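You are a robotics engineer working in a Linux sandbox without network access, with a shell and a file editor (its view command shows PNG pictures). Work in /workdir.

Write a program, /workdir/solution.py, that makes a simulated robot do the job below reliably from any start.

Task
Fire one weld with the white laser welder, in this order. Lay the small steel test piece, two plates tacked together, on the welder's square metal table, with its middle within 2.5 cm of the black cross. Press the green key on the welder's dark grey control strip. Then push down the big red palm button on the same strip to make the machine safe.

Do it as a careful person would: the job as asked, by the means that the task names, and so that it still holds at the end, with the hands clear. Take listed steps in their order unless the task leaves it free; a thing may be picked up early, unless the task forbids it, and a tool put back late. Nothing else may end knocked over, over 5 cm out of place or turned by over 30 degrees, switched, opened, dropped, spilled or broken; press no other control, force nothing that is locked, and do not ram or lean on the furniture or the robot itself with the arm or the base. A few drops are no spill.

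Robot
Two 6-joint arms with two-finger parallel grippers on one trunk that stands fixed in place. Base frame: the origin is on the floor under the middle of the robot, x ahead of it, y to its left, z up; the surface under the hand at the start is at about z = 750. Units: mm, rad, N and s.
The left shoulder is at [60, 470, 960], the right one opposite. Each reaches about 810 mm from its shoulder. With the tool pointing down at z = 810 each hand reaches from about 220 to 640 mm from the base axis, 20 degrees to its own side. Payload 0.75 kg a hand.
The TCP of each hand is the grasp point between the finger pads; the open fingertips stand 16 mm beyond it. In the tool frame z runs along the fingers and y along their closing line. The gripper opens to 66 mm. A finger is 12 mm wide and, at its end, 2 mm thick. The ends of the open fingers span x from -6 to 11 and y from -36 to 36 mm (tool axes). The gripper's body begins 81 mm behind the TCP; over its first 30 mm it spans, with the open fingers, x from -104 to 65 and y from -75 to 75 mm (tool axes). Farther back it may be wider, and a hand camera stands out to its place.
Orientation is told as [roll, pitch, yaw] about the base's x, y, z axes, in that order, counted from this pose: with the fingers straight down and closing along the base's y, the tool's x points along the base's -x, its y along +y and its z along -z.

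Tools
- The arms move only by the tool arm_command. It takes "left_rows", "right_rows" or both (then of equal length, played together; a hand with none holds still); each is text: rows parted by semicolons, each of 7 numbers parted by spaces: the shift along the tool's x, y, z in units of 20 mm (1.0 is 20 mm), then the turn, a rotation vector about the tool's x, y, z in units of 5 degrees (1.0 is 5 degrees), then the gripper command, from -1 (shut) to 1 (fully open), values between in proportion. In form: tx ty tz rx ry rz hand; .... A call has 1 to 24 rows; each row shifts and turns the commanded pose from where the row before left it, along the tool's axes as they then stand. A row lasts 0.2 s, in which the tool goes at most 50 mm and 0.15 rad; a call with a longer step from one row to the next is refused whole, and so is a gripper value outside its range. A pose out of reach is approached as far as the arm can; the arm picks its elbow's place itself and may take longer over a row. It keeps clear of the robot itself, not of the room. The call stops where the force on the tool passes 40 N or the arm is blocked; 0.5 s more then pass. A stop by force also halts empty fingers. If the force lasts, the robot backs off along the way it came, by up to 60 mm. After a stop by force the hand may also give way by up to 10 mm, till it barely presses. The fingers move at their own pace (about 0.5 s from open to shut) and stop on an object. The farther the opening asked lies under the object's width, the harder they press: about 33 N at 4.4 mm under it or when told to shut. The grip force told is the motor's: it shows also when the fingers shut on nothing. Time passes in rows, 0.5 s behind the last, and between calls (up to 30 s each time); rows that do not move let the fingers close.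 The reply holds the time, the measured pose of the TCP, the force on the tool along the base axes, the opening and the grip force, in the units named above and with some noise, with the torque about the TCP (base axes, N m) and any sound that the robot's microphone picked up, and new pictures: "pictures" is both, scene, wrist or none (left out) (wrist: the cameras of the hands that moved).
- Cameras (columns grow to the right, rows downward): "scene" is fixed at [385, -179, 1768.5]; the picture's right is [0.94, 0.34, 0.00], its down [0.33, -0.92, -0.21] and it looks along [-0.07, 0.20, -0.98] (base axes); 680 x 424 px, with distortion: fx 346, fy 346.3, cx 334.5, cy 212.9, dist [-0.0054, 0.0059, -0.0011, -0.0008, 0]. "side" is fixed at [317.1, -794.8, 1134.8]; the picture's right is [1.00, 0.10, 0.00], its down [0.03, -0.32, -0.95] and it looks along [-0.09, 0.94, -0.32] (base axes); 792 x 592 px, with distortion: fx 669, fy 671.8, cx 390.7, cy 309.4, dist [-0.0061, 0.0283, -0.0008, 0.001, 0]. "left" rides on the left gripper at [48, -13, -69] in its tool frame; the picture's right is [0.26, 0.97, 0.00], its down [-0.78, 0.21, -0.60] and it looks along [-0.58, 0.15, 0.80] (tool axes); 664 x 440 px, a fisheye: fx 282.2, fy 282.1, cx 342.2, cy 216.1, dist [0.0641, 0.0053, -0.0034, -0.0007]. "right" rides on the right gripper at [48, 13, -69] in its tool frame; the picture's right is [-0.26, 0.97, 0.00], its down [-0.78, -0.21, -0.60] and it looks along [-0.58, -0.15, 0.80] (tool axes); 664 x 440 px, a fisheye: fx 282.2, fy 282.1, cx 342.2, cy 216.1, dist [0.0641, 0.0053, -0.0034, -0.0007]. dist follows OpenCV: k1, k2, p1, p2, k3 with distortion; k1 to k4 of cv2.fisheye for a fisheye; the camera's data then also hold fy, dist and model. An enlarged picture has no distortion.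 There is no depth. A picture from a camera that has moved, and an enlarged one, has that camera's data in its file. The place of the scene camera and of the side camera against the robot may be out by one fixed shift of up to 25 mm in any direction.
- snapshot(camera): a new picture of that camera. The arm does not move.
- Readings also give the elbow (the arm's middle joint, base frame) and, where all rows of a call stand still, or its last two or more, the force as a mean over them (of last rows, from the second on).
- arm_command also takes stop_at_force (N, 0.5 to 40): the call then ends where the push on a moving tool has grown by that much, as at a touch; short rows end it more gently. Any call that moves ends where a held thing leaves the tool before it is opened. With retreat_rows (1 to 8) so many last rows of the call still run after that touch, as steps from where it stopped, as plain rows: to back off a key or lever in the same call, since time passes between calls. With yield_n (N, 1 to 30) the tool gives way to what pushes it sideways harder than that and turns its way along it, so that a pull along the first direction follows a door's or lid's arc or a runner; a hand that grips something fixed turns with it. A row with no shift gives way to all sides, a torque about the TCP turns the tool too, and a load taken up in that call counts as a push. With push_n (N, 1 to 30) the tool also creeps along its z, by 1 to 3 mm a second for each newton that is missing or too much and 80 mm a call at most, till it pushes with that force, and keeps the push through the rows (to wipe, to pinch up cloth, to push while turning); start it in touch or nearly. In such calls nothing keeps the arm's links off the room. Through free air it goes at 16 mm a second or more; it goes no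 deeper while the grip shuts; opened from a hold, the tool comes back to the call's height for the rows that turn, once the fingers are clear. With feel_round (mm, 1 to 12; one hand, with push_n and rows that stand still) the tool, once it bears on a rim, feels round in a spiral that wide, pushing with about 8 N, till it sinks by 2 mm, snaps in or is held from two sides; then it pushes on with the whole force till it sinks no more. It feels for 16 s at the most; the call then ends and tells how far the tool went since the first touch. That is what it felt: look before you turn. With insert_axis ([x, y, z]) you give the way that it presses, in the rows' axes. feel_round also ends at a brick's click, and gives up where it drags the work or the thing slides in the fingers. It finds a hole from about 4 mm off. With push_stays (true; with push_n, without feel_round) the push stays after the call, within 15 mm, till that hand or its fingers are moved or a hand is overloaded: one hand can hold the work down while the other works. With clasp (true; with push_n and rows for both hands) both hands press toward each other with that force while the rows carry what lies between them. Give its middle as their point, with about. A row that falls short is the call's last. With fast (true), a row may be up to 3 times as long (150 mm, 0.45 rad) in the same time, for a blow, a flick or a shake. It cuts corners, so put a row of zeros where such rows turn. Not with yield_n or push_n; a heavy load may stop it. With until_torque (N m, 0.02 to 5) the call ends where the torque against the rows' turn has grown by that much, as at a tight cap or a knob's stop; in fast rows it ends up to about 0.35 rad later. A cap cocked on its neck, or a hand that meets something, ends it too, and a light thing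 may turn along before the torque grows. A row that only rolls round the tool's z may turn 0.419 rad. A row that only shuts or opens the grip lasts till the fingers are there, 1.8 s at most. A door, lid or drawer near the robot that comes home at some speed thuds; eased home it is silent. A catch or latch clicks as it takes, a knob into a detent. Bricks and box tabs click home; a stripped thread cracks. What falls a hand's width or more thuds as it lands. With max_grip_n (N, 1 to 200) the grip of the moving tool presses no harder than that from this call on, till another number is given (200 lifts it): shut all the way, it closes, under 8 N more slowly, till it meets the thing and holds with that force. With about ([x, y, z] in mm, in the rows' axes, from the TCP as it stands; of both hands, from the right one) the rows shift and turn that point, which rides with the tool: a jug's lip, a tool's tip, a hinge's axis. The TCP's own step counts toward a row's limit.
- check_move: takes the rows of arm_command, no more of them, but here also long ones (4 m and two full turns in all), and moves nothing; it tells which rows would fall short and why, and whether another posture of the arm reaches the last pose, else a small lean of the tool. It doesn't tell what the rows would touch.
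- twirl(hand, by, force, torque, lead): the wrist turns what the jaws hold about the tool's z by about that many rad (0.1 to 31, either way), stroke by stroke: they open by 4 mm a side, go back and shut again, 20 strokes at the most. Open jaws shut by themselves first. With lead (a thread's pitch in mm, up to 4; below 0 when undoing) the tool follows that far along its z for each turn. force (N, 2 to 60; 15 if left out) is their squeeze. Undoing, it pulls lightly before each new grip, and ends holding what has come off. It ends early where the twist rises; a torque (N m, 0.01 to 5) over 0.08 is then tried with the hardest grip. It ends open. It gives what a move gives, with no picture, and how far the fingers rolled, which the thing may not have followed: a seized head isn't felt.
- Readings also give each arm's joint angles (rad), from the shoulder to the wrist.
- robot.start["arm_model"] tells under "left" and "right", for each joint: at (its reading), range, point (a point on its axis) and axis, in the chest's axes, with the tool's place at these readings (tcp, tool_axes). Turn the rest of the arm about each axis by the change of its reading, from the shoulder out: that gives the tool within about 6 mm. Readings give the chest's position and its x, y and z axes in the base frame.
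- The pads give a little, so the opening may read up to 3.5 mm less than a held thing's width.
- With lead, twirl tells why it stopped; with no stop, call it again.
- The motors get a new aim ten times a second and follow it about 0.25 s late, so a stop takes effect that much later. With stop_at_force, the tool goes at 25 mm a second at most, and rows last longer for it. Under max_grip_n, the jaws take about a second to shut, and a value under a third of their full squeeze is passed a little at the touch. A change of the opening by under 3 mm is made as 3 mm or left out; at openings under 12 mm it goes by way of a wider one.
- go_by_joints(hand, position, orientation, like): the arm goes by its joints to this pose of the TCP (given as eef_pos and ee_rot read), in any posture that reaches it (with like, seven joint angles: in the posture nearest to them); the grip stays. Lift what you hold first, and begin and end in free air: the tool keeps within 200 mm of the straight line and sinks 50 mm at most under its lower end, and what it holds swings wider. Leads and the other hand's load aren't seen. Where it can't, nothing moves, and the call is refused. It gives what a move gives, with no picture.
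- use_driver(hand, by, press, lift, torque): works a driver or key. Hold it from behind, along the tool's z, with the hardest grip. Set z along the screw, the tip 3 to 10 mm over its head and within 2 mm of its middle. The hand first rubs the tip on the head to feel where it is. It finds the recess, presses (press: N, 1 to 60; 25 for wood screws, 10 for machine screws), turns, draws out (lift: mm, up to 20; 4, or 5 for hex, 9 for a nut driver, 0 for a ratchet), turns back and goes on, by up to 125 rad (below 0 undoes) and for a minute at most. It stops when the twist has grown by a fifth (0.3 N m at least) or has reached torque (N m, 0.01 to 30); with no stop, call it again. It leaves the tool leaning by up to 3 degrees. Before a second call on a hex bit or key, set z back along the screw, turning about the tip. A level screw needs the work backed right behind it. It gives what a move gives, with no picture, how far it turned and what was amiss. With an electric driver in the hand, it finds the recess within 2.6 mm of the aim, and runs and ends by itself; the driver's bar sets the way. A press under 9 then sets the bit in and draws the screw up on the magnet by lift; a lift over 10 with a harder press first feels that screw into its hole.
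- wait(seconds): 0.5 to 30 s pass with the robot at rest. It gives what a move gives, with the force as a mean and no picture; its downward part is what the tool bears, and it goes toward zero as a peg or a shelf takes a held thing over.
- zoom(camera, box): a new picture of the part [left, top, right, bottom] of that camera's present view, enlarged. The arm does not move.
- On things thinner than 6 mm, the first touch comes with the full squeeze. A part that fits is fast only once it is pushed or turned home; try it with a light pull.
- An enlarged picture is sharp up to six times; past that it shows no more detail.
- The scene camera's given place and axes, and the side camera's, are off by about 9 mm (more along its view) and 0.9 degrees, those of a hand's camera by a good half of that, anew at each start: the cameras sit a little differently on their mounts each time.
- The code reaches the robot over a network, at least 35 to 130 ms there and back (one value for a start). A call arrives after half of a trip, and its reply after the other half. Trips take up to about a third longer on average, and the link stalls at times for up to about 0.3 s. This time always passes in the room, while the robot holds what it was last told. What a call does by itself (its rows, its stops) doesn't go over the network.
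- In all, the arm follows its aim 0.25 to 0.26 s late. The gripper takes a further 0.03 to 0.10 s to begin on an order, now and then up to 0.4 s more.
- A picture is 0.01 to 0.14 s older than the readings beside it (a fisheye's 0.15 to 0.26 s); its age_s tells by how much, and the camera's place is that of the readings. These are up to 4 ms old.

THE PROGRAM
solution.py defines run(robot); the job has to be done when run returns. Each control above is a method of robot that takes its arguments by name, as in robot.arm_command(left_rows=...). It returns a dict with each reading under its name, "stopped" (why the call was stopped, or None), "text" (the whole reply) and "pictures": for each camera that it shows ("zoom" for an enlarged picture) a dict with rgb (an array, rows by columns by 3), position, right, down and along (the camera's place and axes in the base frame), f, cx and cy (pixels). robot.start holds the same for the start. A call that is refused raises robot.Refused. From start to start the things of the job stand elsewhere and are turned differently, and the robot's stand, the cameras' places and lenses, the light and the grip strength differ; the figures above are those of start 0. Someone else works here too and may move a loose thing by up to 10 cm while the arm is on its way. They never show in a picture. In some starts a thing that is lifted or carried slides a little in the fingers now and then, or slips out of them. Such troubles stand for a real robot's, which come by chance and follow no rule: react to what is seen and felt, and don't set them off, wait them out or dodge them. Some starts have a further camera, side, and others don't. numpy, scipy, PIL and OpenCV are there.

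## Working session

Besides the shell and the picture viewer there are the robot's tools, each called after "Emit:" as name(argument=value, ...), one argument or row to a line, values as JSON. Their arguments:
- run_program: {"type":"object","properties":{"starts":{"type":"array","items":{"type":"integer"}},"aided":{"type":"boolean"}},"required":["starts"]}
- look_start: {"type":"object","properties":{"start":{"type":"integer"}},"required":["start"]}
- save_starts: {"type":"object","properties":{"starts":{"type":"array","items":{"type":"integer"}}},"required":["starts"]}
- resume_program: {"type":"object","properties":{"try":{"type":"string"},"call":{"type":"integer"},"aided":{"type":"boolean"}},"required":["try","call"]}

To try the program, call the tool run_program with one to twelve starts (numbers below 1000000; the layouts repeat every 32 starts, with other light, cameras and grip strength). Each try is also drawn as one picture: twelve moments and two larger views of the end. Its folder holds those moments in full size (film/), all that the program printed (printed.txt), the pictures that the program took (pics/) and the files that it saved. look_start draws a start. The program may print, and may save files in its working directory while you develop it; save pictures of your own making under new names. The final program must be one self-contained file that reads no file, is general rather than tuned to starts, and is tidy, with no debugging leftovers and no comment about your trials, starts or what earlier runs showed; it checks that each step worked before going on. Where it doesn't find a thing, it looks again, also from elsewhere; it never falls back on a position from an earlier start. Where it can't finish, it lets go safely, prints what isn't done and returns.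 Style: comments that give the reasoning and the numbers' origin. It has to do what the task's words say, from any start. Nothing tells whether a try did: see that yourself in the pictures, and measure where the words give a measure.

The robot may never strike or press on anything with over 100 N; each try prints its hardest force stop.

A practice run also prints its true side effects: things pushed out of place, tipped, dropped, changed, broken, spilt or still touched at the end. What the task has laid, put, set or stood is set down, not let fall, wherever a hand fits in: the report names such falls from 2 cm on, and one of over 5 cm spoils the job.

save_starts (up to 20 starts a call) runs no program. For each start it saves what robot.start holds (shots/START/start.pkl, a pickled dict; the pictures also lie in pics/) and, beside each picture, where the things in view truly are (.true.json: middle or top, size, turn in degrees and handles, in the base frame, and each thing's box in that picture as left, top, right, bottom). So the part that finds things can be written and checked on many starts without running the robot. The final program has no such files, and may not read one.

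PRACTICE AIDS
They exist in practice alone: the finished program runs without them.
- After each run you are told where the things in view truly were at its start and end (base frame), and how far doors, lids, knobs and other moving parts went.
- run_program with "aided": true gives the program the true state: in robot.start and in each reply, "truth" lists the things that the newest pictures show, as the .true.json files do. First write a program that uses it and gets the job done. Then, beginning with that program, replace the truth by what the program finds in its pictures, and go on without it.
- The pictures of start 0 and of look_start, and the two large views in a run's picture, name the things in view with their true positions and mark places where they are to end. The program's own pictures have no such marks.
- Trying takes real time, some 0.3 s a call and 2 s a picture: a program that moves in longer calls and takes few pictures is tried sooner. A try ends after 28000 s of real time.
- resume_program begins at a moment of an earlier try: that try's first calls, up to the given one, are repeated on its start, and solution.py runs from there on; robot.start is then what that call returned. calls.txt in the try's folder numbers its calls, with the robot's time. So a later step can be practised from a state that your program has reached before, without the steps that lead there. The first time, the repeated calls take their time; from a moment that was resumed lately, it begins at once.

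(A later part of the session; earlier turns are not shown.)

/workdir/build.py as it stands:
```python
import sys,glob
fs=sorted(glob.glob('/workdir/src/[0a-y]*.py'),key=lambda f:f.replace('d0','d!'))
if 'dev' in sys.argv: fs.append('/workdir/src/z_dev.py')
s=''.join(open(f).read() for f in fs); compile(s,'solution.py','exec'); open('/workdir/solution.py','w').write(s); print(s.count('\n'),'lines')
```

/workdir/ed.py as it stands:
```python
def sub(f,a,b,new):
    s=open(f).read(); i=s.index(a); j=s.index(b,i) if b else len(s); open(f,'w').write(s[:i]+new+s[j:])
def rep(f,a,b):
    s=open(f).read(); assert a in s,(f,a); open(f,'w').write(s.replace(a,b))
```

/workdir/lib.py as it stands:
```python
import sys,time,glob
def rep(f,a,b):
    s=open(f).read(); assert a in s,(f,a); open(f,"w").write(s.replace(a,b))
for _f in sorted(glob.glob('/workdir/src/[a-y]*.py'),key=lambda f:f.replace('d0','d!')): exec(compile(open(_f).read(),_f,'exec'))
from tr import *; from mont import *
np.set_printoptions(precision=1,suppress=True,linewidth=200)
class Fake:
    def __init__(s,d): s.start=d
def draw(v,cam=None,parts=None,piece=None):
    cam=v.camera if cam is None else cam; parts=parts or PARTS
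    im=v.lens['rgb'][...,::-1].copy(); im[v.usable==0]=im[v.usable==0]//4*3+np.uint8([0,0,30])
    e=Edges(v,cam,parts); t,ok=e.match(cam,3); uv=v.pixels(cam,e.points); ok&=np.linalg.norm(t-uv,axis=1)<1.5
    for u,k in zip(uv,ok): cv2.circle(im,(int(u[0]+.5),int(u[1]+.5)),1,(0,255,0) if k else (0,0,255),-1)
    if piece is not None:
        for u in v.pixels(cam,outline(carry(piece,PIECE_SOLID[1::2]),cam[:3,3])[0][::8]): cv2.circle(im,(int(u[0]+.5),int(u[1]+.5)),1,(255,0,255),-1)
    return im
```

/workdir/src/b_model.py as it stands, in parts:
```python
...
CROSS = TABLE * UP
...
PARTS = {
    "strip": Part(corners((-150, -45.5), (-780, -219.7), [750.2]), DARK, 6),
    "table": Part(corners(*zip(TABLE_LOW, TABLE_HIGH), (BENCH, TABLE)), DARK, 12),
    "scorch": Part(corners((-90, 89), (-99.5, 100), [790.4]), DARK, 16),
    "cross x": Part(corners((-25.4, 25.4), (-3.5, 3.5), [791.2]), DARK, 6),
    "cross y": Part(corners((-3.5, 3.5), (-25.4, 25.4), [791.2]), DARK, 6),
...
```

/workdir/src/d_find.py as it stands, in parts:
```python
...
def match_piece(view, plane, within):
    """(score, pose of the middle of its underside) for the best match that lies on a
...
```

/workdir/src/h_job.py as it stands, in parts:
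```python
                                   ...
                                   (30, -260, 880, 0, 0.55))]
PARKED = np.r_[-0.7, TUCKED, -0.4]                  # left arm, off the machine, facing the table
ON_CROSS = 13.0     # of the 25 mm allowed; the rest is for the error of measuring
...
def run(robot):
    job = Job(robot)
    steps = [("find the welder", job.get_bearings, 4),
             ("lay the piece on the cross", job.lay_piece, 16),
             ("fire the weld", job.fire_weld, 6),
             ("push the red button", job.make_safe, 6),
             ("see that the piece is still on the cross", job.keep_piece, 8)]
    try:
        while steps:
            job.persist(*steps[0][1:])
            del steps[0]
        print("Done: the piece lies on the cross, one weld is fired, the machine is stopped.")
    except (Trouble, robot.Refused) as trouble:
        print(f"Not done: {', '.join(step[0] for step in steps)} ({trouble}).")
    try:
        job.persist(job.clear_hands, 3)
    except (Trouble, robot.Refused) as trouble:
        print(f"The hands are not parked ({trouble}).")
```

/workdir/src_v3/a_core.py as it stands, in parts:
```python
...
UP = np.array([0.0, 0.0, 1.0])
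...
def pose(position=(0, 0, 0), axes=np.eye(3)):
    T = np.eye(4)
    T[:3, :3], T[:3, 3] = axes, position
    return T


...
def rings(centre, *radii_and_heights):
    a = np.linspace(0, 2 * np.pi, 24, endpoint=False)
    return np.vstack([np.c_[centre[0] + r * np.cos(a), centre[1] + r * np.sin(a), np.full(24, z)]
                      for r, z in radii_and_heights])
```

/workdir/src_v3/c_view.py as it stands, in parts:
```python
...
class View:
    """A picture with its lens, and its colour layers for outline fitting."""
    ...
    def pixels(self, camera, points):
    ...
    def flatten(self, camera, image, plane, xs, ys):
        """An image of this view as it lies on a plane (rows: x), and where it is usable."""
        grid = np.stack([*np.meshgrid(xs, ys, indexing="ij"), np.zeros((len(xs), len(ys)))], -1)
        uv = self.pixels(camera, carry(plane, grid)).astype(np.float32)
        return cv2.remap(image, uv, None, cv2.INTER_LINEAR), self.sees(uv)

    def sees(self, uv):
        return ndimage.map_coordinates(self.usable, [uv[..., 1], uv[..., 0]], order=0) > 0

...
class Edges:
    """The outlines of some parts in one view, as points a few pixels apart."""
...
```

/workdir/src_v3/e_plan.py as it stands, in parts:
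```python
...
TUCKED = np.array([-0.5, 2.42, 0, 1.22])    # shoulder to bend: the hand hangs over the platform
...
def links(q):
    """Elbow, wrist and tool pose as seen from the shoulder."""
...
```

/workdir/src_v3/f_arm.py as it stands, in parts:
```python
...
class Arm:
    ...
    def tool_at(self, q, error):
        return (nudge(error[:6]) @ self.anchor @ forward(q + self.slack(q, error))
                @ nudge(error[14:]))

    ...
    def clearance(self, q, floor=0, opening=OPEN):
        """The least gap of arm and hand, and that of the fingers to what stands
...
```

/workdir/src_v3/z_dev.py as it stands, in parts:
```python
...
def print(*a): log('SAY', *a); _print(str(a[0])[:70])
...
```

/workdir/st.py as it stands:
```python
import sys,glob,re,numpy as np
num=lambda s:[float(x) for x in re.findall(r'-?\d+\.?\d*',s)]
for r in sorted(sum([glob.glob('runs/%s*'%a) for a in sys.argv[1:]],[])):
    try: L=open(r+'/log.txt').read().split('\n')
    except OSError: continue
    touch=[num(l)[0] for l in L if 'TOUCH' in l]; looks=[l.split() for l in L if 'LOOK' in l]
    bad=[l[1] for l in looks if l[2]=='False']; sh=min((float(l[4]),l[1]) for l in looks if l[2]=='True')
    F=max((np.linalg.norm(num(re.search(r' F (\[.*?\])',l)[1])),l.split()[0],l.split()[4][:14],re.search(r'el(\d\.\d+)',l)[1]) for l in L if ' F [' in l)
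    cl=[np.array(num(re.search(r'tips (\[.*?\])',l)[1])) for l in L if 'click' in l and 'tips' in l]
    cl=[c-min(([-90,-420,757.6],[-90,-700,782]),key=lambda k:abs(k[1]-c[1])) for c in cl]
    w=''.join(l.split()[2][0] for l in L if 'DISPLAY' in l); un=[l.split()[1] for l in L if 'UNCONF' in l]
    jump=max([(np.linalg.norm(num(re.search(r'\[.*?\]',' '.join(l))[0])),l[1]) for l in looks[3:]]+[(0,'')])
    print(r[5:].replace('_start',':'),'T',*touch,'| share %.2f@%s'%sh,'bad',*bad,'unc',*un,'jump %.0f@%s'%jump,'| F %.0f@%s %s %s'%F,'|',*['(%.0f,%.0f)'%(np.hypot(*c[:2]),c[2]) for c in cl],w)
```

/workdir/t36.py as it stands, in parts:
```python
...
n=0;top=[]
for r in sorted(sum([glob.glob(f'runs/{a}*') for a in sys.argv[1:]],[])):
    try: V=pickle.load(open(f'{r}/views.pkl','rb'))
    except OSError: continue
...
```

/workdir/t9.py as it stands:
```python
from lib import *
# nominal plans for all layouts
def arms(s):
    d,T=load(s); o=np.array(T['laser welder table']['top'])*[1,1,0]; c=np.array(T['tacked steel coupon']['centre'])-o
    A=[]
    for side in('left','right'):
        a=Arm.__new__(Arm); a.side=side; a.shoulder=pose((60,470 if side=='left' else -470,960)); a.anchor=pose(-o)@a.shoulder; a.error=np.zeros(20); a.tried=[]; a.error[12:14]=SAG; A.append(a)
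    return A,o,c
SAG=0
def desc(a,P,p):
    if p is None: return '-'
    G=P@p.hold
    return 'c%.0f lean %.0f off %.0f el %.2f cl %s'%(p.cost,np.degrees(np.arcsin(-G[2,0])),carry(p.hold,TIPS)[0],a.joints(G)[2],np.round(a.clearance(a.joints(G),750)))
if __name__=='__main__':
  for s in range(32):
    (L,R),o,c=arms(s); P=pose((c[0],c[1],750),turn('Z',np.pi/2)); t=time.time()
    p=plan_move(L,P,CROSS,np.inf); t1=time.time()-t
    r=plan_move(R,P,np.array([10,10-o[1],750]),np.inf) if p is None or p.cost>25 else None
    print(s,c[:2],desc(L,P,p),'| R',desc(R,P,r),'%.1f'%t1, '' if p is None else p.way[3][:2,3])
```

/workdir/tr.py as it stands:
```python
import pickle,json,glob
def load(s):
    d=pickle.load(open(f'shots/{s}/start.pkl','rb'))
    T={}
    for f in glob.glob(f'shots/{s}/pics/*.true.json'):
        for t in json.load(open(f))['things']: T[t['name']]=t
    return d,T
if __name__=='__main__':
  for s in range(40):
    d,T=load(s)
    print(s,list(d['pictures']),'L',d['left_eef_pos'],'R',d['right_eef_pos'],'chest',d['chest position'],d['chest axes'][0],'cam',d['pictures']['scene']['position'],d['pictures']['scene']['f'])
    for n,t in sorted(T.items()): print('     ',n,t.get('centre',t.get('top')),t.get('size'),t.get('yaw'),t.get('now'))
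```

Emit:
run_program(
  starts=[332,333,334,335,336,337,338,339,340,341,342,343],
)

```text
start 332: the program ran to its end; ended at 214 s after 101 calls; force stops 0; side effects: none; picture: runs/031_start332/film.png
truly, at the start (base frame, mm): tacked steel coupon middle [565.0, 41.0, 754.0], turned -90.0 degrees; laser welder table top [420.0, 300.0, 790.0], turned -90.0 degrees; laser welder weld key middle [330.0, -120.0, 756.0], slid to -0.0 (shut 0.0, open 4.0); laser welder emergency stop middle [330.0, -400.0, 774.0], slid to 0.0 (shut 0.0, open 8.0); laser welder main switch middle [330.0, 0.0, 761.0], turned to 90.0 degrees (shut 0.0, open 90.0)
truly, at the end (base frame, mm): tacked steel coupon middle [423.0, 301.0, 794.0], turned -55.0 degrees; laser welder table top [420.0, 300.0, 790.0], turned -90.0 degrees; laser welder weld key middle [330.0, -120.0, 756.0], slid to -0.0 (shut 0.0, open 4.0); laser welder emergency stop middle [330.0, -400.0, 766.0], slid to 8.0 (shut 0.0, open 8.0); scanner turntable power switch middle [287.0, -692.0, 742.0], turned to -0.0 degrees (shut 0.0, open 50.0); laser welder main switch middle [330.0, 0.0, 761.0], turned to 90.0 degrees (shut 0.0, open 90.0); scanner turntable platter middle [420.0, -780.0, 782.0], turned to 0.0 degrees (shut 0.0, open 360.0)
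truly, parts that move: laser welder weld key slides from 0 (shut) to 4 (open) mm: -0 at the start, -0 to 4 on the way, -0 at the end; laser welder emergency stop slides from 0 (shut) to 8 (open) mm: 0 at the start, 0 to 8 on the way, 8 at the end; laser welder main switch turns from 0 (shut) to 90 (open) degrees: 90 at the start, 90 to 90 on the way, 90 at the end; scanner turntable power switch turns from 0 (shut) to 50 (open) degrees: -0 at the start, -0 to -0 on the way, -0 at the end; scanner turntable platter turns from 0 (shut) to 360 (open) degrees: 0 at the start, 0 to 0 on the way, 0 at the end
Done: the piece lies on the cross, one weld is fired, the machine is s

start 333: the program ran to its end; ended at 166 s after 83 calls; force stops 0; side effects: none; picture: runs/031_start333/film.png
truly, at the start (base frame, mm): tacked steel coupon middle [529.0, 75.0, 754.0], turned -90.0 degrees; laser welder table top [470.0, 350.0, 790.0], turned -90.0 degrees; laser welder weld key middle [380.0, -70.0, 756.0], slid to -0.0 (shut 0.0, open 4.0); laser welder emergency stop middle [380.0, -350.0, 774.0], slid to 0.0 (shut 0.0, open 8.0); laser welder main switch middle [380.0, 50.0, 761.0], turned to 90.0 degrees (shut 0.0, open 90.0)
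truly, at the end (base frame, mm): tacked steel coupon middle [472.0, 354.0, 794.0], turned -61.0 degrees; laser welder table top [470.0, 350.0, 790.0], turned -90.0 degrees; laser welder weld key middle [380.0, -70.0, 756.0], slid to -0.0 (shut 0.0, open 4.0); laser welder emergency stop middle [380.0, -350.0, 766.0], slid to 8.0 (shut 0.0, open 8.0); scanner turntable power switch middle [337.0, -642.0, 742.0], turned to -0.0 degrees (shut 0.0, open 50.0); laser welder main switch middle [380.0, 50.0, 761.0], turned to 90.0 degrees (shut 0.0, open 90.0)
truly, parts that move: laser welder weld key slides from 0 (shut) to 4 (open) mm: -0 at the start, -0 to 4 on the way, -0 at the end; laser welder emergency stop slides from 0 (shut) to 8 (open) mm: 0 at the start, 0 to 8 on the way, 8 at the end; laser welder main switch turns from 0 (shut) to 90 (open) degrees: 90 at the start, 90 to 90 on the way, 90 at the end; scanner turntable power switch turns from 0 (shut) to 50 (open) degrees: -0 at the start, -0 to -0 on the way, -0 at the end; scanner turntable platter turns from 0 (shut) to 360 (open) degrees: 0 at the start, 0 to 0 on the way, 0 at the end
Done: the piece lies on the cross, one weld is fired, the machine is s

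start 334: the program ran to its end; ended at 173 s after 80 calls; force stops 0; side effects: none; picture: runs/031_start334/film.png
truly, at the start (base frame, mm): tacked steel coupon middle [539.0, 88.0, 754.0], turned -90.0 degrees; laser welder table top [420.0, 350.0, 790.0], turned -90.0 degrees; laser welder weld key middle [330.0, -70.0, 756.0], slid to -0.0 (shut 0.0, open 4.0); laser welder emergency stop middle [330.0, -350.0, 774.0], slid to 0.0 (shut 0.0, open 8.0); laser welder main switch middle [330.0, 50.0, 761.0], turned to 90.0 degrees (shut 0.0, open 90.0)
truly, at the end (base frame, mm): tacked steel coupon middle [416.0, 353.0, 794.0], turned -61.0 degrees; laser welder table top [420.0, 350.0, 790.0], turned -90.0 degrees; laser welder weld key middle [330.0, -70.0, 756.0], slid to -0.0 (shut 0.0, open 4.0); laser welder emergency stop middle [330.0, -350.0, 766.0], slid to 8.0 (shut 0.0, open 8.0); laser welder main switch middle [330.0, 50.0, 761.0], turned to 90.0 degrees (shut 0.0, open 90.0); scanner turntable power switch middle [287.0, -642.0, 742.0], turned to -0.0 degrees (shut 0.0, open 50.0); scanner turntable platter middle [420.0, -730.0, 782.0], turned to 0.0 degrees (shut 0.0, open 360.0)
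truly, parts that move: laser welder weld key slides from 0 (shut) to 4 (open) mm: -0 at the start, -0 to 4 on the way, -0 at the end; laser welder emergency stop slides from 0 (shut) to 8 (open) mm: 0 at the start, 0 to 8 on the way, 8 at the end; laser welder main switch turns from 0 (shut) to 90 (open) degrees: 90 at the start, 90 to 90 on the way, 90 at the end; scanner turntable power switch turns from 0 (shut) to 50 (open) degrees: -0 at the start, -0 to -0 on the way, -0 at the end; scanner turntable platter turns from 0 (shut) to 360 (open) degrees: 0 at the start, 0 to 0 on the way, 0 at the end
Done: the piece lies on the cross, one weld is fired, the machine is s

start 335: the program ran to its end; ended at 210 s after 100 calls; force stops 0; side effects: none; picture: runs/031_start335/film.png
truly, at the start (base frame, mm): tacked steel coupon middle [509.0, 94.0, 754.0], turned -90.0 degrees; laser welder table top [420.0, 300.0, 790.0], turned -90.0 degrees; laser welder weld key middle [330.0, -120.0, 756.0], slid to -0.0 (shut 0.0, open 4.0); laser welder emergency stop middle [330.0, -400.0, 774.0], slid to 0.0 (shut 0.0, open 8.0); laser welder main switch middle [330.0, 0.0, 761.0], turned to 90.0 degrees (shut 0.0, open 90.0)
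truly, at the end (base frame, mm): tacked steel coupon middle [424.0, 300.0, 794.0], turned -58.0 degrees; laser welder table top [420.0, 300.0, 790.0], turned -90.0 degrees; laser welder weld key middle [330.0, -120.0, 756.0], slid to -0.0 (shut 0.0, open 4.0); laser welder emergency stop middle [330.0, -400.0, 766.0], slid to 8.0 (shut 0.0, open 8.0); scanner turntable power switch middle [287.0, -692.0, 742.0], turned to -0.0 degrees (shut 0.0, open 50.0); laser welder main switch middle [330.0, 0.0, 761.0], turned to 90.0 degrees (shut 0.0, open 90.0); scanner turntable platter middle [420.0, -780.0, 782.0], turned to 0.0 degrees (shut 0.0, open 360.0)
truly, parts that move: laser welder weld key slides from 0 (shut) to 4 (open) mm: -0 at the start, -0 to 4 on the way, -0 at the end; laser welder emergency stop slides from 0 (shut) to 8 (open) mm: 0 at the start, 0 to 8 on the way, 8 at the end; laser welder main switch turns from 0 (shut) to 90 (open) degrees: 90 at the start, 90 to 90 on the way, 90 at the end; scanner turntable power switch turns from 0 (shut) to 50 (open) degrees: -0 at the start, -0 to -0 on the way, -0 at the end; scanner turntable platter turns from 0 (shut) to 360 (open) degrees: 0 at the start, 0 to 0 on the way, 0 at the end
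Done: the piece lies on the cross, one weld is fired, the machine is s

start 336: the program ran to its end; ended at 196 s after 92 calls; force stops 0; side effects: none; picture: runs/031_start336/film.png
truly, at the start (base frame, mm): tacked steel coupon middle [476.0, 64.0, 754.0], turned -90.0 degrees; laser welder table top [420.0, 400.0, 790.0], turned -90.0 degrees; laser welder weld key middle [330.0, -20.0, 756.0], slid to -0.0 (shut 0.0, open 4.0); laser welder emergency stop middle [330.0, -300.0, 774.0], slid to 0.0 (shut 0.0, open 8.0); laser welder main switch middle [330.0, 100.0, 761.0], turned to 90.0 degrees (shut 0.0, open 90.0)
truly, at the end (base frame, mm): tacked steel coupon middle [425.0, 400.0, 794.0], turned -62.0 degrees; laser welder table top [420.0, 400.0, 790.0], turned -90.0 degrees; laser welder weld key middle [330.0, -20.0, 756.0], slid to -0.0 (shut 0.0, open 4.0); laser welder emergency stop middle [330.0, -300.0, 766.0], slid to 8.0 (shut 0.0, open 8.0); laser welder main switch middle [330.0, 100.0, 761.0], turned to 90.0 degrees (shut 0.0, open 90.0); scanner turntable power switch middle [287.0, -592.0, 742.0], turned to -0.0 degrees (shut 0.0, open 50.0); scanner turntable platter middle [420.0, -680.0, 782.0], turned to 0.0 degrees (shut 0.0, open 360.0)
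truly, parts that move: laser welder weld key slides from 0 (shut) to 4 (open) mm: -0 at the start, -0 to 4 on the way, -0 at the end; laser welder emergency stop slides from 0 (shut) to 8 (open) mm: 0 at the start, 0 to 8 on the way, 8 at the end; laser welder main switch turns from 0 (shut) to 90 (open) degrees: 90 at the start, 90 to 90 on the way, 90 at the end; scanner turntable power switch turns from 0 (shut) to 50 (open) degrees: -0 at the start, -0 to -0 on the way, -0 at the end; scanner turntable platter turns from 0 (shut) to 360 (open) degrees: 0 at the start, 0 to 0 on the way, 0 at the end
Trying again: stopped in row 10 (left hand): the held thing left the t
Done: the piece lies on the cross, one weld is fired, the machine is s

start 337: the program ran to its end; ended at 216 s after 106 calls; force stops 0; side effects: none; picture: runs/031_start337/film.png
truly, at the start (base frame, mm): tacked steel coupon middle [429.0, 141.0, 754.0], turned -90.0 degrees; laser welder table top [370.0, 350.0, 790.0], turned -90.0 degrees; laser welder weld key middle [280.0, -70.0, 756.0], slid to -0.0 (shut 0.0, open 4.0); laser welder emergency stop middle [280.0, -350.0, 774.0], slid to 0.0 (shut 0.0, open 8.0); laser welder main switch middle [280.0, 50.0, 761.0], turned to 90.0 degrees (shut 0.0, open 90.0)
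truly, at the end (base frame, mm): tacked steel coupon middle [370.0, 349.0, 794.0], turned -111.0 degrees; laser welder table top [370.0, 350.0, 790.0], turned -90.0 degrees; laser welder weld key middle [280.0, -70.0, 756.0], slid to -0.0 (shut 0.0, open 4.0); laser welder emergency stop middle [280.0, -350.0, 766.0], slid to 8.0 (shut 0.0, open 8.0); laser welder main switch middle [280.0, 50.0, 761.0], turned to 90.0 degrees (shut 0.0, open 90.0); scanner turntable power switch middle [237.0, -642.0, 742.0], turned to -0.0 degrees (shut 0.0, open 50.0); scanner turntable platter middle [370.0, -730.0, 782.0], turned to 0.0 degrees (shut 0.0, open 360.0)
truly, parts that move: laser welder weld key slides from 0 (shut) to 4 (open) mm: -0 at the start, -0 to 4 on the way, -0 at the end; laser welder emergency stop slides from 0 (shut) to 8 (open) mm: 0 at the start, 0 to 8 on the way, 8 at the end; laser welder main switch turns from 0 (shut) to 90 (open) degrees: 90 at the start, 90 to 90 on the way, 90 at the end; scanner turntable power switch turns from 0 (shut) to 50 (open) degrees: -0 at the start, -0 to -0 on the way, -0 at the end; scanner turntable platter turns from 0 (shut) to 360 (open) degrees: 0 at the start, 0 to 0 on the way, 0 at the end
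Trying again: the piece is not where it was
Done: the piece lies on the cross, one weld is fired, the machine is s

start 338: the program ran to its end; ended at 157 s after 76 calls; force stops 0; side effects: none; picture: runs/031_start338/film.png
truly, at the start (base frame, mm): tacked steel coupon middle [413.0, 108.0, 754.0], turned -90.0 degrees; laser welder table top [520.0, 350.0, 790.0], turned -90.0 degrees; laser welder weld key middle [430.0, -70.0, 756.0], slid to -0.0 (shut 0.0, open 4.0); laser welder emergency stop middle [430.0, -350.0, 774.0], slid to 0.0 (shut 0.0, open 8.0); laser welder main switch middle [430.0, 50.0, 761.0], turned to 90.0 degrees (shut 0.0, open 90.0)
truly, at the end (base frame, mm): tacked steel coupon middle [521.0, 352.0, 794.0], turned -56.0 degrees; laser welder table top [520.0, 350.0, 790.0], turned -90.0 degrees; laser welder weld key middle [430.0, -70.0, 756.0], slid to -0.0 (shut 0.0, open 4.0); laser welder emergency stop middle [430.0, -350.0, 766.0], slid to 8.0 (shut 0.0, open 8.0); scanner turntable power switch middle [387.0, -642.0, 742.0], turned to -0.0 degrees (shut 0.0, open 50.0); laser welder main switch middle [430.0, 50.0, 761.0], turned to 90.0 degrees (shut 0.0, open 90.0); scanner turntable platter middle [520.0, -730.0, 782.0], turned to 0.0 degrees (shut 0.0, open 360.0)
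truly, parts that move: laser welder weld key slides from 0 (shut) to 4 (open) mm: -0 at the start, -0 to 4 on the way, -0 at the end; laser welder emergency stop slides from 0 (shut) to 8 (open) mm: 0 at the start, 0 to 8 on the way, 8 at the end; laser welder main switch turns from 0 (shut) to 90 (open) degrees: 90 at the start, 90 to 90 on the way, 90 at the end; scanner turntable power switch turns from 0 (shut) to 50 (open) degrees: -0 at the start, -0 to -0 on the way, -0 at the end; scanner turntable platter turns from 0 (shut) to 360 (open) degrees: 0 at the start, 0 to 0 on the way, 0 at the end
Done: the piece lies on the cross, one weld is fired, the machine is s

start 339: the program ran to its end; ended at 164 s after 76 calls; force stops 0; side effects: none; picture: runs/031_start339/film.png
truly, at the start (base frame, mm): tacked steel coupon middle [507.0, 67.0, 754.0], turned -90.0 degrees; laser welder table top [470.0, 350.0, 790.0], turned -90.0 degrees; laser welder weld key middle [380.0, -70.0, 756.0], slid to -0.0 (shut 0.0, open 4.0); laser welder emergency stop middle [380.0, -350.0, 774.0], slid to 0.0 (shut 0.0, open 8.0); laser welder main switch middle [380.0, 50.0, 761.0], turned to 90.0 degrees (shut 0.0, open 90.0)
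truly, at the end (base frame, mm): tacked steel coupon middle [473.0, 350.0, 794.0], turned -61.0 degrees; laser welder table top [470.0, 350.0, 790.0], turned -90.0 degrees; laser welder weld key middle [380.0, -70.0, 756.0], slid to -0.0 (shut 0.0, open 4.0); laser welder emergency stop middle [380.0, -350.0, 766.0], slid to 8.0 (shut 0.0, open 8.0); scanner turntable power switch middle [337.0, -642.0, 742.0], turned to -0.0 degrees (shut 0.0, open 50.0); laser welder main switch middle [380.0, 50.0, 761.0], turned to 90.0 degrees (shut 0.0, open 90.0); scanner turntable platter middle [470.0, -730.0, 782.0], turned to 0.0 degrees (shut 0.0, open 360.0)
truly, parts that move: laser welder weld key slides from 0 (shut) to 4 (open) mm: -0 at the start, -0 to 4 on the way, -0 at the end; laser welder emergency stop slides from 0 (shut) to 8 (open) mm: 0 at the start, 0 to 8 on the way, 8 at the end; laser welder main switch turns from 0 (shut) to 90 (open) degrees: 90 at the start, 90 to 90 on the way, 90 at the end; scanner turntable power switch turns from 0 (shut) to 50 (open) degrees: -0 at the start, -0 to -0 on the way, -0 at the end; scanner turntable platter turns from 0 (shut) to 360 (open) degrees: 0 at the start, 0 to 0 on the way, 0 at the end
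Done: the piece lies on the cross, one weld is fired, the machine is s

start 340: the program ran to its end; ended at 156 s after 79 calls; force stops 0; side effects: none; picture: runs/031_start340/film.png
truly, at the start (base frame, mm): tacked steel coupon middle [425.0, -10.0, 754.0], turned -90.0 degrees; laser welder table top [420.0, 300.0, 790.0], turned -90.0 degrees; laser welder weld key middle [330.0, -120.0, 756.0], slid to -0.0 (shut 0.0, open 4.0); laser welder emergency stop middle [330.0, -400.0, 774.0], slid to 0.0 (shut 0.0, open 8.0); laser welder main switch middle [330.0, 0.0, 761.0], turned to 90.0 degrees (shut 0.0, open 90.0); scanner turntable power switch middle [287.0, -692.0, 742.0], turned to -0.0 degrees (shut 0.0, open 50.0)
truly, at the end (base frame, mm): tacked steel coupon middle [422.0, 300.0, 794.0], turned -58.0 degrees; laser welder table top [420.0, 300.0, 790.0], turned -90.0 degrees; laser welder weld key middle [330.0, -120.0, 756.0], slid to -0.0 (shut 0.0, open 4.0); laser welder emergency stop middle [330.0, -400.0, 766.0], slid to 8.0 (shut 0.0, open 8.0); scanner turntable power switch middle [287.0, -692.0, 742.0], turned to -0.0 degrees (shut 0.0, open 50.0); laser welder main switch middle [330.0, 0.0, 761.0], turned to 90.0 degrees (shut 0.0, open 90.0); scanner turntable platter middle [420.0, -780.0, 782.0], turned to 0.0 degrees (shut 0.0, open 360.0)
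truly, parts that move: laser welder weld key slides from 0 (shut) to 4 (open) mm: -0 at the start, -0 to 4 on the way, -0 at the end; laser welder emergency stop slides from 0 (shut) to 8 (open) mm: 0 at the start, 0 to 8 on the way, 8 at the end; laser welder main switch turns from 0 (shut) to 90 (open) degrees: 90 at the start, 90 to 90 on the way, 90 at the end; scanner turntable power switch turns from 0 (shut) to 50 (open) degrees: -0 at the start, -0 to -0 on the way, -0 at the end; scanner turntable platter turns from 0 (shut) to 360 (open) degrees: 0 at the start, 0 to 0 on the way, 0 at the end
Done: the piece lies on the cross, one weld is fired, the machine is s

start 341: the program ran to its end; ended at 214 s after 100 calls; force stops 0; side effects: none; picture: runs/031_start341/film.png
truly, at the start (base frame, mm): tacked steel coupon middle [527.0, 48.0, 754.0], turned -90.0 degrees; laser welder table top [420.0, 300.0, 790.0], turned -90.0 degrees; laser welder weld key middle [330.0, -120.0, 756.0], slid to -0.0 (shut 0.0, open 4.0); laser welder emergency stop middle [330.0, -400.0, 774.0], slid to 0.0 (shut 0.0, open 8.0); laser welder main switch middle [330.0, 0.0, 761.0], turned to 90.0 degrees (shut 0.0, open 90.0)
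truly, at the end (base frame, mm): tacked steel coupon middle [425.0, 297.0, 794.0], turned -62.0 degrees; laser welder table top [420.0, 300.0, 790.0], turned -90.0 degrees; laser welder weld key middle [330.0, -120.0, 756.0], slid to -0.0 (shut 0.0, open 4.0); laser welder emergency stop middle [330.0, -400.0, 766.0], slid to 8.0 (shut 0.0, open 8.0); scanner turntable power switch middle [287.0, -692.0, 742.0], turned to -0.0 degrees (shut 0.0, open 50.0); laser welder main switch middle [330.0, 0.0, 761.0], turned to 90.0 degrees (shut 0.0, open 90.0); scanner turntable platter middle [420.0, -780.0, 782.0], turned to 0.0 degrees (shut 0.0, open 360.0)
truly, parts that move: laser welder weld key slides from 0 (shut) to 4 (open) mm: -0 at the start, -0 to 4 on the way, -0 at the end; laser welder emergency stop slides from 0 (shut) to 8 (open) mm: 0 at the start, 0 to 8 on the way, 8 at the end; laser welder main switch turns from 0 (shut) to 90 (open) degrees: 90 at the start, 90 to 90 on the way, 90 at the end; scanner turntable power switch turns from 0 (shut) to 50 (open) degrees: -0 at the start, -0 to -0 on the way, -0 at the end; scanner turntable platter turns from 0 (shut) to 360 (open) degrees: 0 at the start, 0 to 0 on the way, 0 at the end
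Done: the piece lies on the cross, one weld is fired, the machine is s

start 342: the program ran to its end; ended at 159 s after 77 calls; force stops 0; side effects: none; picture: runs/031_start342/film.png
truly, at the start (base frame, mm): tacked steel coupon middle [417.0, 32.0, 754.0], turned -90.0 degrees; laser welder table top [420.0, 300.0, 790.0], turned -90.0 degrees; laser welder weld key middle [330.0, -120.0, 756.0], slid to -0.0 (shut 0.0, open 4.0); laser welder emergency stop middle [330.0, -400.0, 774.0], slid to 0.0 (shut 0.0, open 8.0); laser welder main switch middle [330.0, 0.0, 761.0], turned to 90.0 degrees (shut 0.0, open 90.0)
truly, at the end (base frame, mm): tacked steel coupon middle [426.0, 300.0, 794.0], turned -62.0 degrees; laser welder table top [420.0, 300.0, 790.0], turned -90.0 degrees; laser welder weld key middle [330.0, -120.0, 756.0], slid to -0.0 (shut 0.0, open 4.0); laser welder emergency stop middle [330.0, -400.0, 766.0], slid to 8.0 (shut 0.0, open 8.0); scanner turntable power switch middle [287.0, -692.0, 742.0], turned to -0.0 degrees (shut 0.0, open 50.0); laser welder main switch middle [330.0, 0.0, 761.0], turned to 90.0 degrees (shut 0.0, open 90.0)
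truly, parts that move: laser welder weld key slides from 0 (shut) to 4 (open) mm: -0 at the start, -0 to 4 on the way, -0 at the end; laser welder emergency stop slides from 0 (shut) to 8 (open) mm: 0 at the start, 0 to 8 on the way, 8 at the end; laser welder main switch turns from 0 (shut) to 90 (open) degrees: 90 at the start, 90 to 90 on the way, 90 at the end; scanner turntable power switch turns from 0 (shut) to 50 (open) degrees: -0 at the start, -0 to -0 on the way, -0 at the end; scanner turntable platter turns from 0 (shut) to 360 (open) degrees: 0 at the start, 0 to 0 on the way, 0 at the end
Done: the piece lies on the cross, one weld is fired, the machine is s

start 343: the program ran to its end; ended at 160 s after 82 calls; force stops 0; side effects: none; picture: runs/031_start343/film.png
truly, at the start (base frame, mm): tacked steel coupon middle [370.0, 82.0, 754.0], turned -90.0 degrees; laser welder table top [370.0, 300.0, 790.0], turned -90.0 degrees; laser welder weld key middle [280.0, -120.0, 756.0], slid to -0.0 (shut 0.0, open 4.0); laser welder emergency stop middle [280.0, -400.0, 774.0], slid to 0.0 (shut 0.0, open 8.0); laser welder main switch middle [280.0, 0.0, 761.0], turned to 90.0 degrees (shut 0.0, open 90.0); scanner turntable power switch middle [237.0, -692.0, 742.0], turned to -0.0 degrees (shut 0.0, open 50.0)
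truly, at the end (base frame, mm): tacked steel coupon middle [368.0, 300.0, 794.0], turned -129.0 degrees; laser welder table top [370.0, 300.0, 790.0], turned -90.0 degrees; laser welder weld key middle [280.0, -120.0, 756.0], slid to -0.0 (shut 0.0, open 4.0); laser welder emergency stop middle [280.0, -400.0, 766.0], slid to 8.0 (shut 0.0, open 8.0); scanner turntable power switch middle [237.0, -692.0, 742.0], turned to -0.0 degrees (shut 0.0, open 50.0); laser welder main switch middle [280.0, 0.0, 761.0], turned to 90.0 degrees (shut 0.0, open 90.0); scanner turntable platter middle [370.0, -780.0, 782.0], turned to 0.0 degrees (shut 0.0, open 360.0)
truly, parts that move: laser welder weld key slides from 0 (shut) to 4 (open) mm: -0 at the start, -0 to 4 on the way, -0 at the end; laser welder emergency stop slides from 0 (shut) to 8 (open) mm: 0 at the start, 0 to 8 on the way, 8 at the end; laser welder main switch turns from 0 (shut) to 90 (open) degrees: 90 at the start, 90 to 90 on the way, 90 at the end; scanner turntable power switch turns from 0 (shut) to 50 (open) degrees: -0 at the start, -0 to -0 on the way, -0 at the end; scanner turntable platter turns from 0 (shut) to 360 (open) degrees: 0 at the start, 0 to 0 on the way, 0 at the end
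Done: the piece lies on the cross, one weld is fired, the machine is s
```

```bash
cd /workdir && python3 st.py 031
```

```text
031:332 T 2.2 1.2 1.3 | share 0.66@10 bad unc jump 6@4 | F 26@17 bear<touch_dow 0.95 | (2,-1) (0,-0) RDDE
031:333 T 1.3 4.9 | share 0.67@6 bad unc jump 3@6 | F 23@13 creep<touch_do 1.02 | (2,1) (0,-0) RDDE
031:334 T -2.9 5.0 | share 0.66@6 bad unc jump 9@6 | F 24@11 creep<trim 0.96 | (3,-0) (3,-1) RDDE
031:335 T 0.2 0.1 0.7 | share 0.62@10 bad unc jump 3@11 | F 30@95 bear<press 2.39 | (2,-1) (4,-2) RDDE
031:336 T 2.9 1.9 6.7 | share 0.69@10 bad unc 11 14 23 jump 7@4 | F 26@72 look<display 1.26 | (4,0) (2,-1) RDDE
031:337 T 1.2 1.5 1.6 | share 0.72@15 bad unc 5 6 jump 3@17 | F 32@45 follow<glide 0.92 | (0,-0) (0,-1) RDDE
031:338 T 1.2 1.7 | share 0.67@6 bad unc jump 3@6 | F 27@40 follow<travel 0.96 | (2,1) (2,-2) RDDE
031:339 T 2.6 1.4 | share 0.64@6 bad unc jump 5@4 | F 27@16 follow<glide 1.10 | (3,1) (2,-2) RDDE
031:340 T 0.5 0.2 | share 0.64@6 bad unc jump 4@4 | F 28@19 follow<glide 1.15 | (1,1) (0,-2) RDDE
031:341 T 1.2 -1.6 0.5 | share 0.66@10 bad unc jump 3@11 | F 26@16 bear<touch_dow 0.99 | (1,1) (0,-2) RDDE
031:342 T 2.1 1.9 | share 0.66@6 bad unc jump 3@4 | F 17@74 follow<travel 1.69 | (2,2) (1,1) RDDE
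031:343 T 2.3 0.8 | share 0.71@6 bad unc jump 3@6 | F 28@14 creep<touch_do 0.88 | (2,0) (1,-2) RDDE
```

```bash
cd /workdir && cat > t38.py <<'EOF'
from lib import *
import pickle
ims=[]
for r in sorted(sum([glob.glob(f'runs/{a}*') for a in sys.argv[1:]],[])):
    V=pickle.load(open(f'{r}/views.pkl','rb')); out=[]
    for lens,cam,us,pc,st in V[-2:]:
        if st and st[0]=='right': continue
        v=View(lens); v.usable=us; v.camera=cam
        s,p=match_piece(v,pose(CROSS),20); out.append('%s %.2f %s'%('scene' if st is None else 'L',s,p[:2,3] if p is not None else None))
        f,_=v.flatten(cam,lens['rgb'][...,::-1].copy(),pose(CROSS+7*UP),np.arange(-80,80,.8),np.arange(-80,80,.8))
        cv2.putText(f,r[-3:]+' %.2f'%s,(3,14),0,.5,(0,255,255),1); ims.append(f)
    print(r[5:],*out)
while len(ims)%5: ims.append(ims[0]*0)
cv2.imwrite('v/m.png',np.vstack([np.hstack(ims[i:i+5]) for i in range(0,len(ims),5)]))
EOF
python3 t38.py 031
```

```text
031_start332 L 0.64 [4.4 1.4]
031_start333 L 0.58 [3.4 5.1]
031_start334 L 0.58 [-1.6  3.7]
031_start335 L 0.56 [6.6 1.4]
031_start336 L 0.06 [-4.3 -7.3] scene 0.74 [ 4.9 -0.1]
031_start337 L 0.71 [ 0.6 -0.4]
031_start338 L 0.46 [3.3 2.9]
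031_start339 L 0.57 [4.5 1. ]
031_start340 L 0.63 [ 4.  -0.5]
031_start341 L 0.62 [ 6.9 -3.2]
031_start342 L 0.52 [8.4 0.2]
031_start343 L 0.66 [-2.7  0.5]
```

View /workdir/v/m.png

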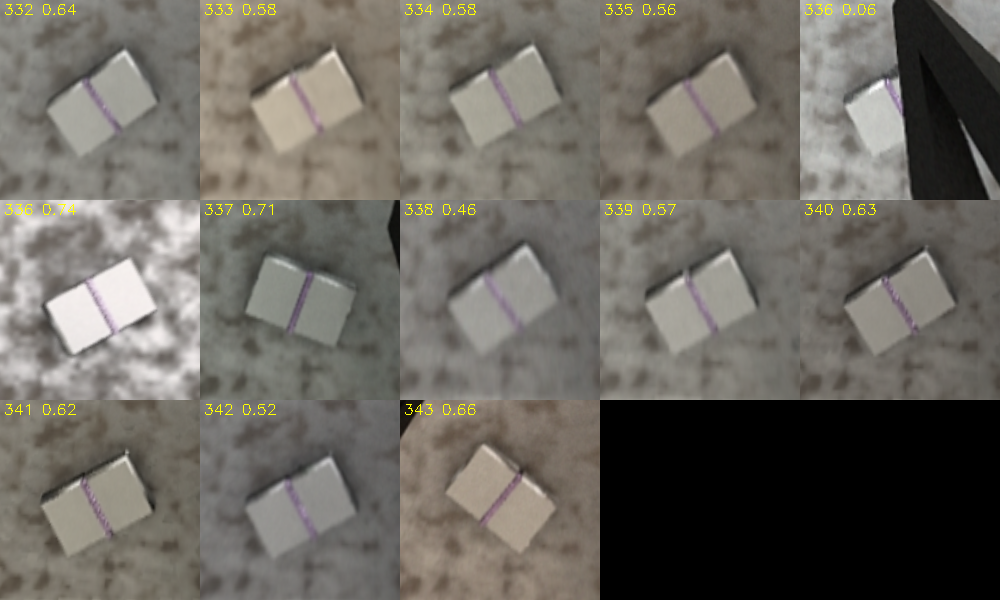

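```bash
cd /workdir && cat > t39.py <<'EOF'
from t9 import *
A={}
for s in range(32):
    (L,R),o,c=arms(s); A.setdefault(tuple(int(x) for x in o[:2]),L)
V=pickle.load(open('runs/031_start336/views.pkl','rb')); lens,cam,us,pc,st=V[11]; v=View(lens); v.usable=us; mount=st[1]
C=rings(CROSS,(20,797),(40,797),(55,797))
print(list(A))
for w in (-.7,-.6):
  for tw in (-.4,-.5,-.6,-.7,-.8,-.9):
    q=np.r_[w,TUCKED,tw]; row=[]
    for k,L in A.items():
        cam=L.tool_at(q,L.error)@mount
        row.append('%3d/%3d/%3d'%(100*v.sees(v.pixels(cam,C)).mean(),min(L.clearance(q)),len(Edges(v,cam,PARTS).points)))
    print(w,tw,*row)
EOF
python3 t39.py
```

```text
[(470, 350), (420, 350), (420, 400), (370, 300), (370, 400), (420, 300), (370, 350), (520, 350), (470, 300)]
-0.7 -0.4 100/ 58/ 90 100/ 58/102  84/ 58/109 100/ 20/104  79/ 45/139 100/ 58/ 96 100/ 14/118 100/ 58/ 91 100/ 58/ 92
-0.7 -0.5 100/ 59/ 90 100/ 59/ 95 100/ 59/103 100/ 20/121  93/ 35/147 100/ 59/ 86 100/ 11/127 100/ 59/ 87 100/ 59/ 84
-0.7 -0.6 100/ 60/ 85 100/ 60/ 96 100/ 60/ 94  94/ 17/129 100/ 27/140 100/ 60/ 90 100/ 12/140 100/ 60/ 82 100/ 60/ 82
-0.7 -0.7 100/ 62/ 89 100/ 62/114 100/ 62/113  83/ 19/128 100/ 21/156  93/ 62/104 100/ 13/144 100/ 62/ 81 100/ 62/ 83
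-0.7 -0.8 100/ 59/ 99 100/ 59/115 100/ 59/136  63/ 23/133 100/ 19/162  76/ 59/107 100/ 13/143 100/ 59/ 78  80/ 59/ 87
-0.7 -0.9  95/ 57/101  95/ 57/119 100/ 57/135  47/ 31/120 100/ 20/154  50/ 57/102  94/ 11/145 100/ 57/ 87  52/ 57/ 73
-0.6 -0.4 100/ 58/ 90 100/ 50/ 95 100/ 57/103  94/ 11/123  95/ 16/148 100/ 58/ 87 100/  1/129 100/ 58/ 87 100/ 58/ 84
-0.6 -0.5 100/ 59/ 85 100/ 52/111 100/ 54/118  80/ 13/125 100/  8/153  94/ 58/102 100/  2/147 100/ 59/ 84 100/ 59/ 83
-0.6 -0.6 100/ 60/ 87 100/ 52/125 100/ 53/122  62/ 18/127 100/  4/160  77/ 60/105 100/  3/139 100/ 60/ 81  88/ 60/ 83
-0.6 -0.7 100/ 62/106  98/ 50/118 100/ 54/140  47/ 27/125 100/  4/153  54/ 62/105  94/  0/151 100/ 62/ 80  62/ 62/ 80
-0.6 -0.8  86/ 59/ 99  84/ 50/124 100/ 55/129  27/ 36/112 100/  6/154  33/ 59/ 96  83/  1/149  88/ 59/ 83  34/ 59/ 69
-0.6 -0.9  59/ 57/ 96  65/ 53/127 100/ 53/136  15/ 47/104 100/  7/143  13/ 57/ 90  66/  8/139  58/ 57/ 76  11/ 57/ 67
```

```bash
cd /workdir && sed -i 's/for w in (-.7,-.6):/for w in (-.85,-1.0):/; s/for tw in (-.4,-.5,-.6,-.7,-.8,-.9):/for tw in w+np.array([.3,.2,.1,0,-.1]):/; s/print(w,tw,/print(w,round(tw,2),/' t39.py && python3 t39.py && python3 - <<'EOF'
from lib import *
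for w in (-.7,-.85,-1): 
    e,wr,t=links(np.r_[w,TUCKED,0]); print(w,e+[60,470,960],wr+[60,470,960],t[:3,3]+[60,470,960])
EOF
```

```text
[(470, 350), (420, 350), (420, 400), (370, 300), (370, 400), (420, 300), (370, 350), (520, 350), (470, 300)]
-0.85 -0.55 100/ 59/ 89 100/ 59/ 99  68/ 59/107 100/ 33/103  56/ 59/115 100/ 59/ 98 100/ 40/111 100/ 59/ 89 100/ 59/ 88
-0.85 -0.65 100/ 62/ 89 100/ 62/ 92  93/ 62/ 99 100/ 35/103  80/ 62/131 100/ 62/ 86 100/ 35/118 100/ 62/ 88 100/ 62/ 89
-0.85 -0.75 100/ 60/ 83 100/ 60/ 89 100/ 60/ 89 100/ 35/127  94/ 55/130 100/ 60/ 86 100/ 32/128 100/ 60/ 81 100/ 60/ 81
-0.85 -0.85 100/ 58/ 85 100/ 58/106 100/ 58/102 100/ 33/125 100/ 49/145 100/ 58/103 100/ 33/146 100/ 58/ 80 100/ 58/ 82
-0.85 -0.95 100/ 56/ 86 100/ 56/122 100/ 56/119  87/ 33/126 100/ 45/147  94/ 56/ 99 100/ 34/133 100/ 56/ 79  97/ 56/ 87
-1.0 -0.7 100/ 62/ 91  97/ 62/ 94  55/ 62/ 97 100/ 54/105  44/ 62/103 100/ 62/ 91  93/ 62/110 100/ 62/ 93 100/ 62/ 90
-1.0 -0.8 100/ 59/ 87 100/ 59/ 89  83/ 59/ 93 100/ 54/ 96  69/ 59/109 100/ 59/ 88 100/ 59/101 100/ 59/ 86 100/ 59/ 86
-1.0 -0.9 100/ 57/ 84 100/ 57/ 84 100/ 57/ 87 100/ 56/107  90/ 57/131 100/ 57/ 87 100/ 57/116 100/ 57/ 86 100/ 57/ 82
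-1.0 -1.0 100/ 56/ 83 100/ 56/ 90 100/ 56/ 90 100/ 56/120 100/ 56/119 100/ 56/ 86 100/ 56/118 100/ 56/ 79 100/ 56/ 81
-1.0 -1.1 100/ 55/ 85 100/ 55/105 100/ 55/101 100/ 54/115 100/ 55/139 100/ 55/108 100/ 55/139 100/ 55/ 78 100/ 55/ 79
-0.7 [ -10.   529.  1251.8] [ 205.6  347.4 1149.2] [205.8 347.2 949.4]
-0.85 [  -0.4  538.8 1251.8] [ 185.6  327.  1149.2] [185.8 326.8 949.4]
-1 [  10.5  547.  1251.8] [ 162.8  309.8 1149.2] [163.  309.6 949.4]
```

```bash
cd /workdir && python3 - <<'EOF'
from ed import *
f='src/h_job.py'
rep(f,'PARKED = np.r_[-0.7, TUCKED, -0.4]                  #','PARKED = np.r_[-0.85, TUCKED, -0.85]                #')
rep(f,'job.keep_piece, 8)]','job.keep_piece, 4)]')
EOF
python3 build.py dev
```

```text
1412 lines
```

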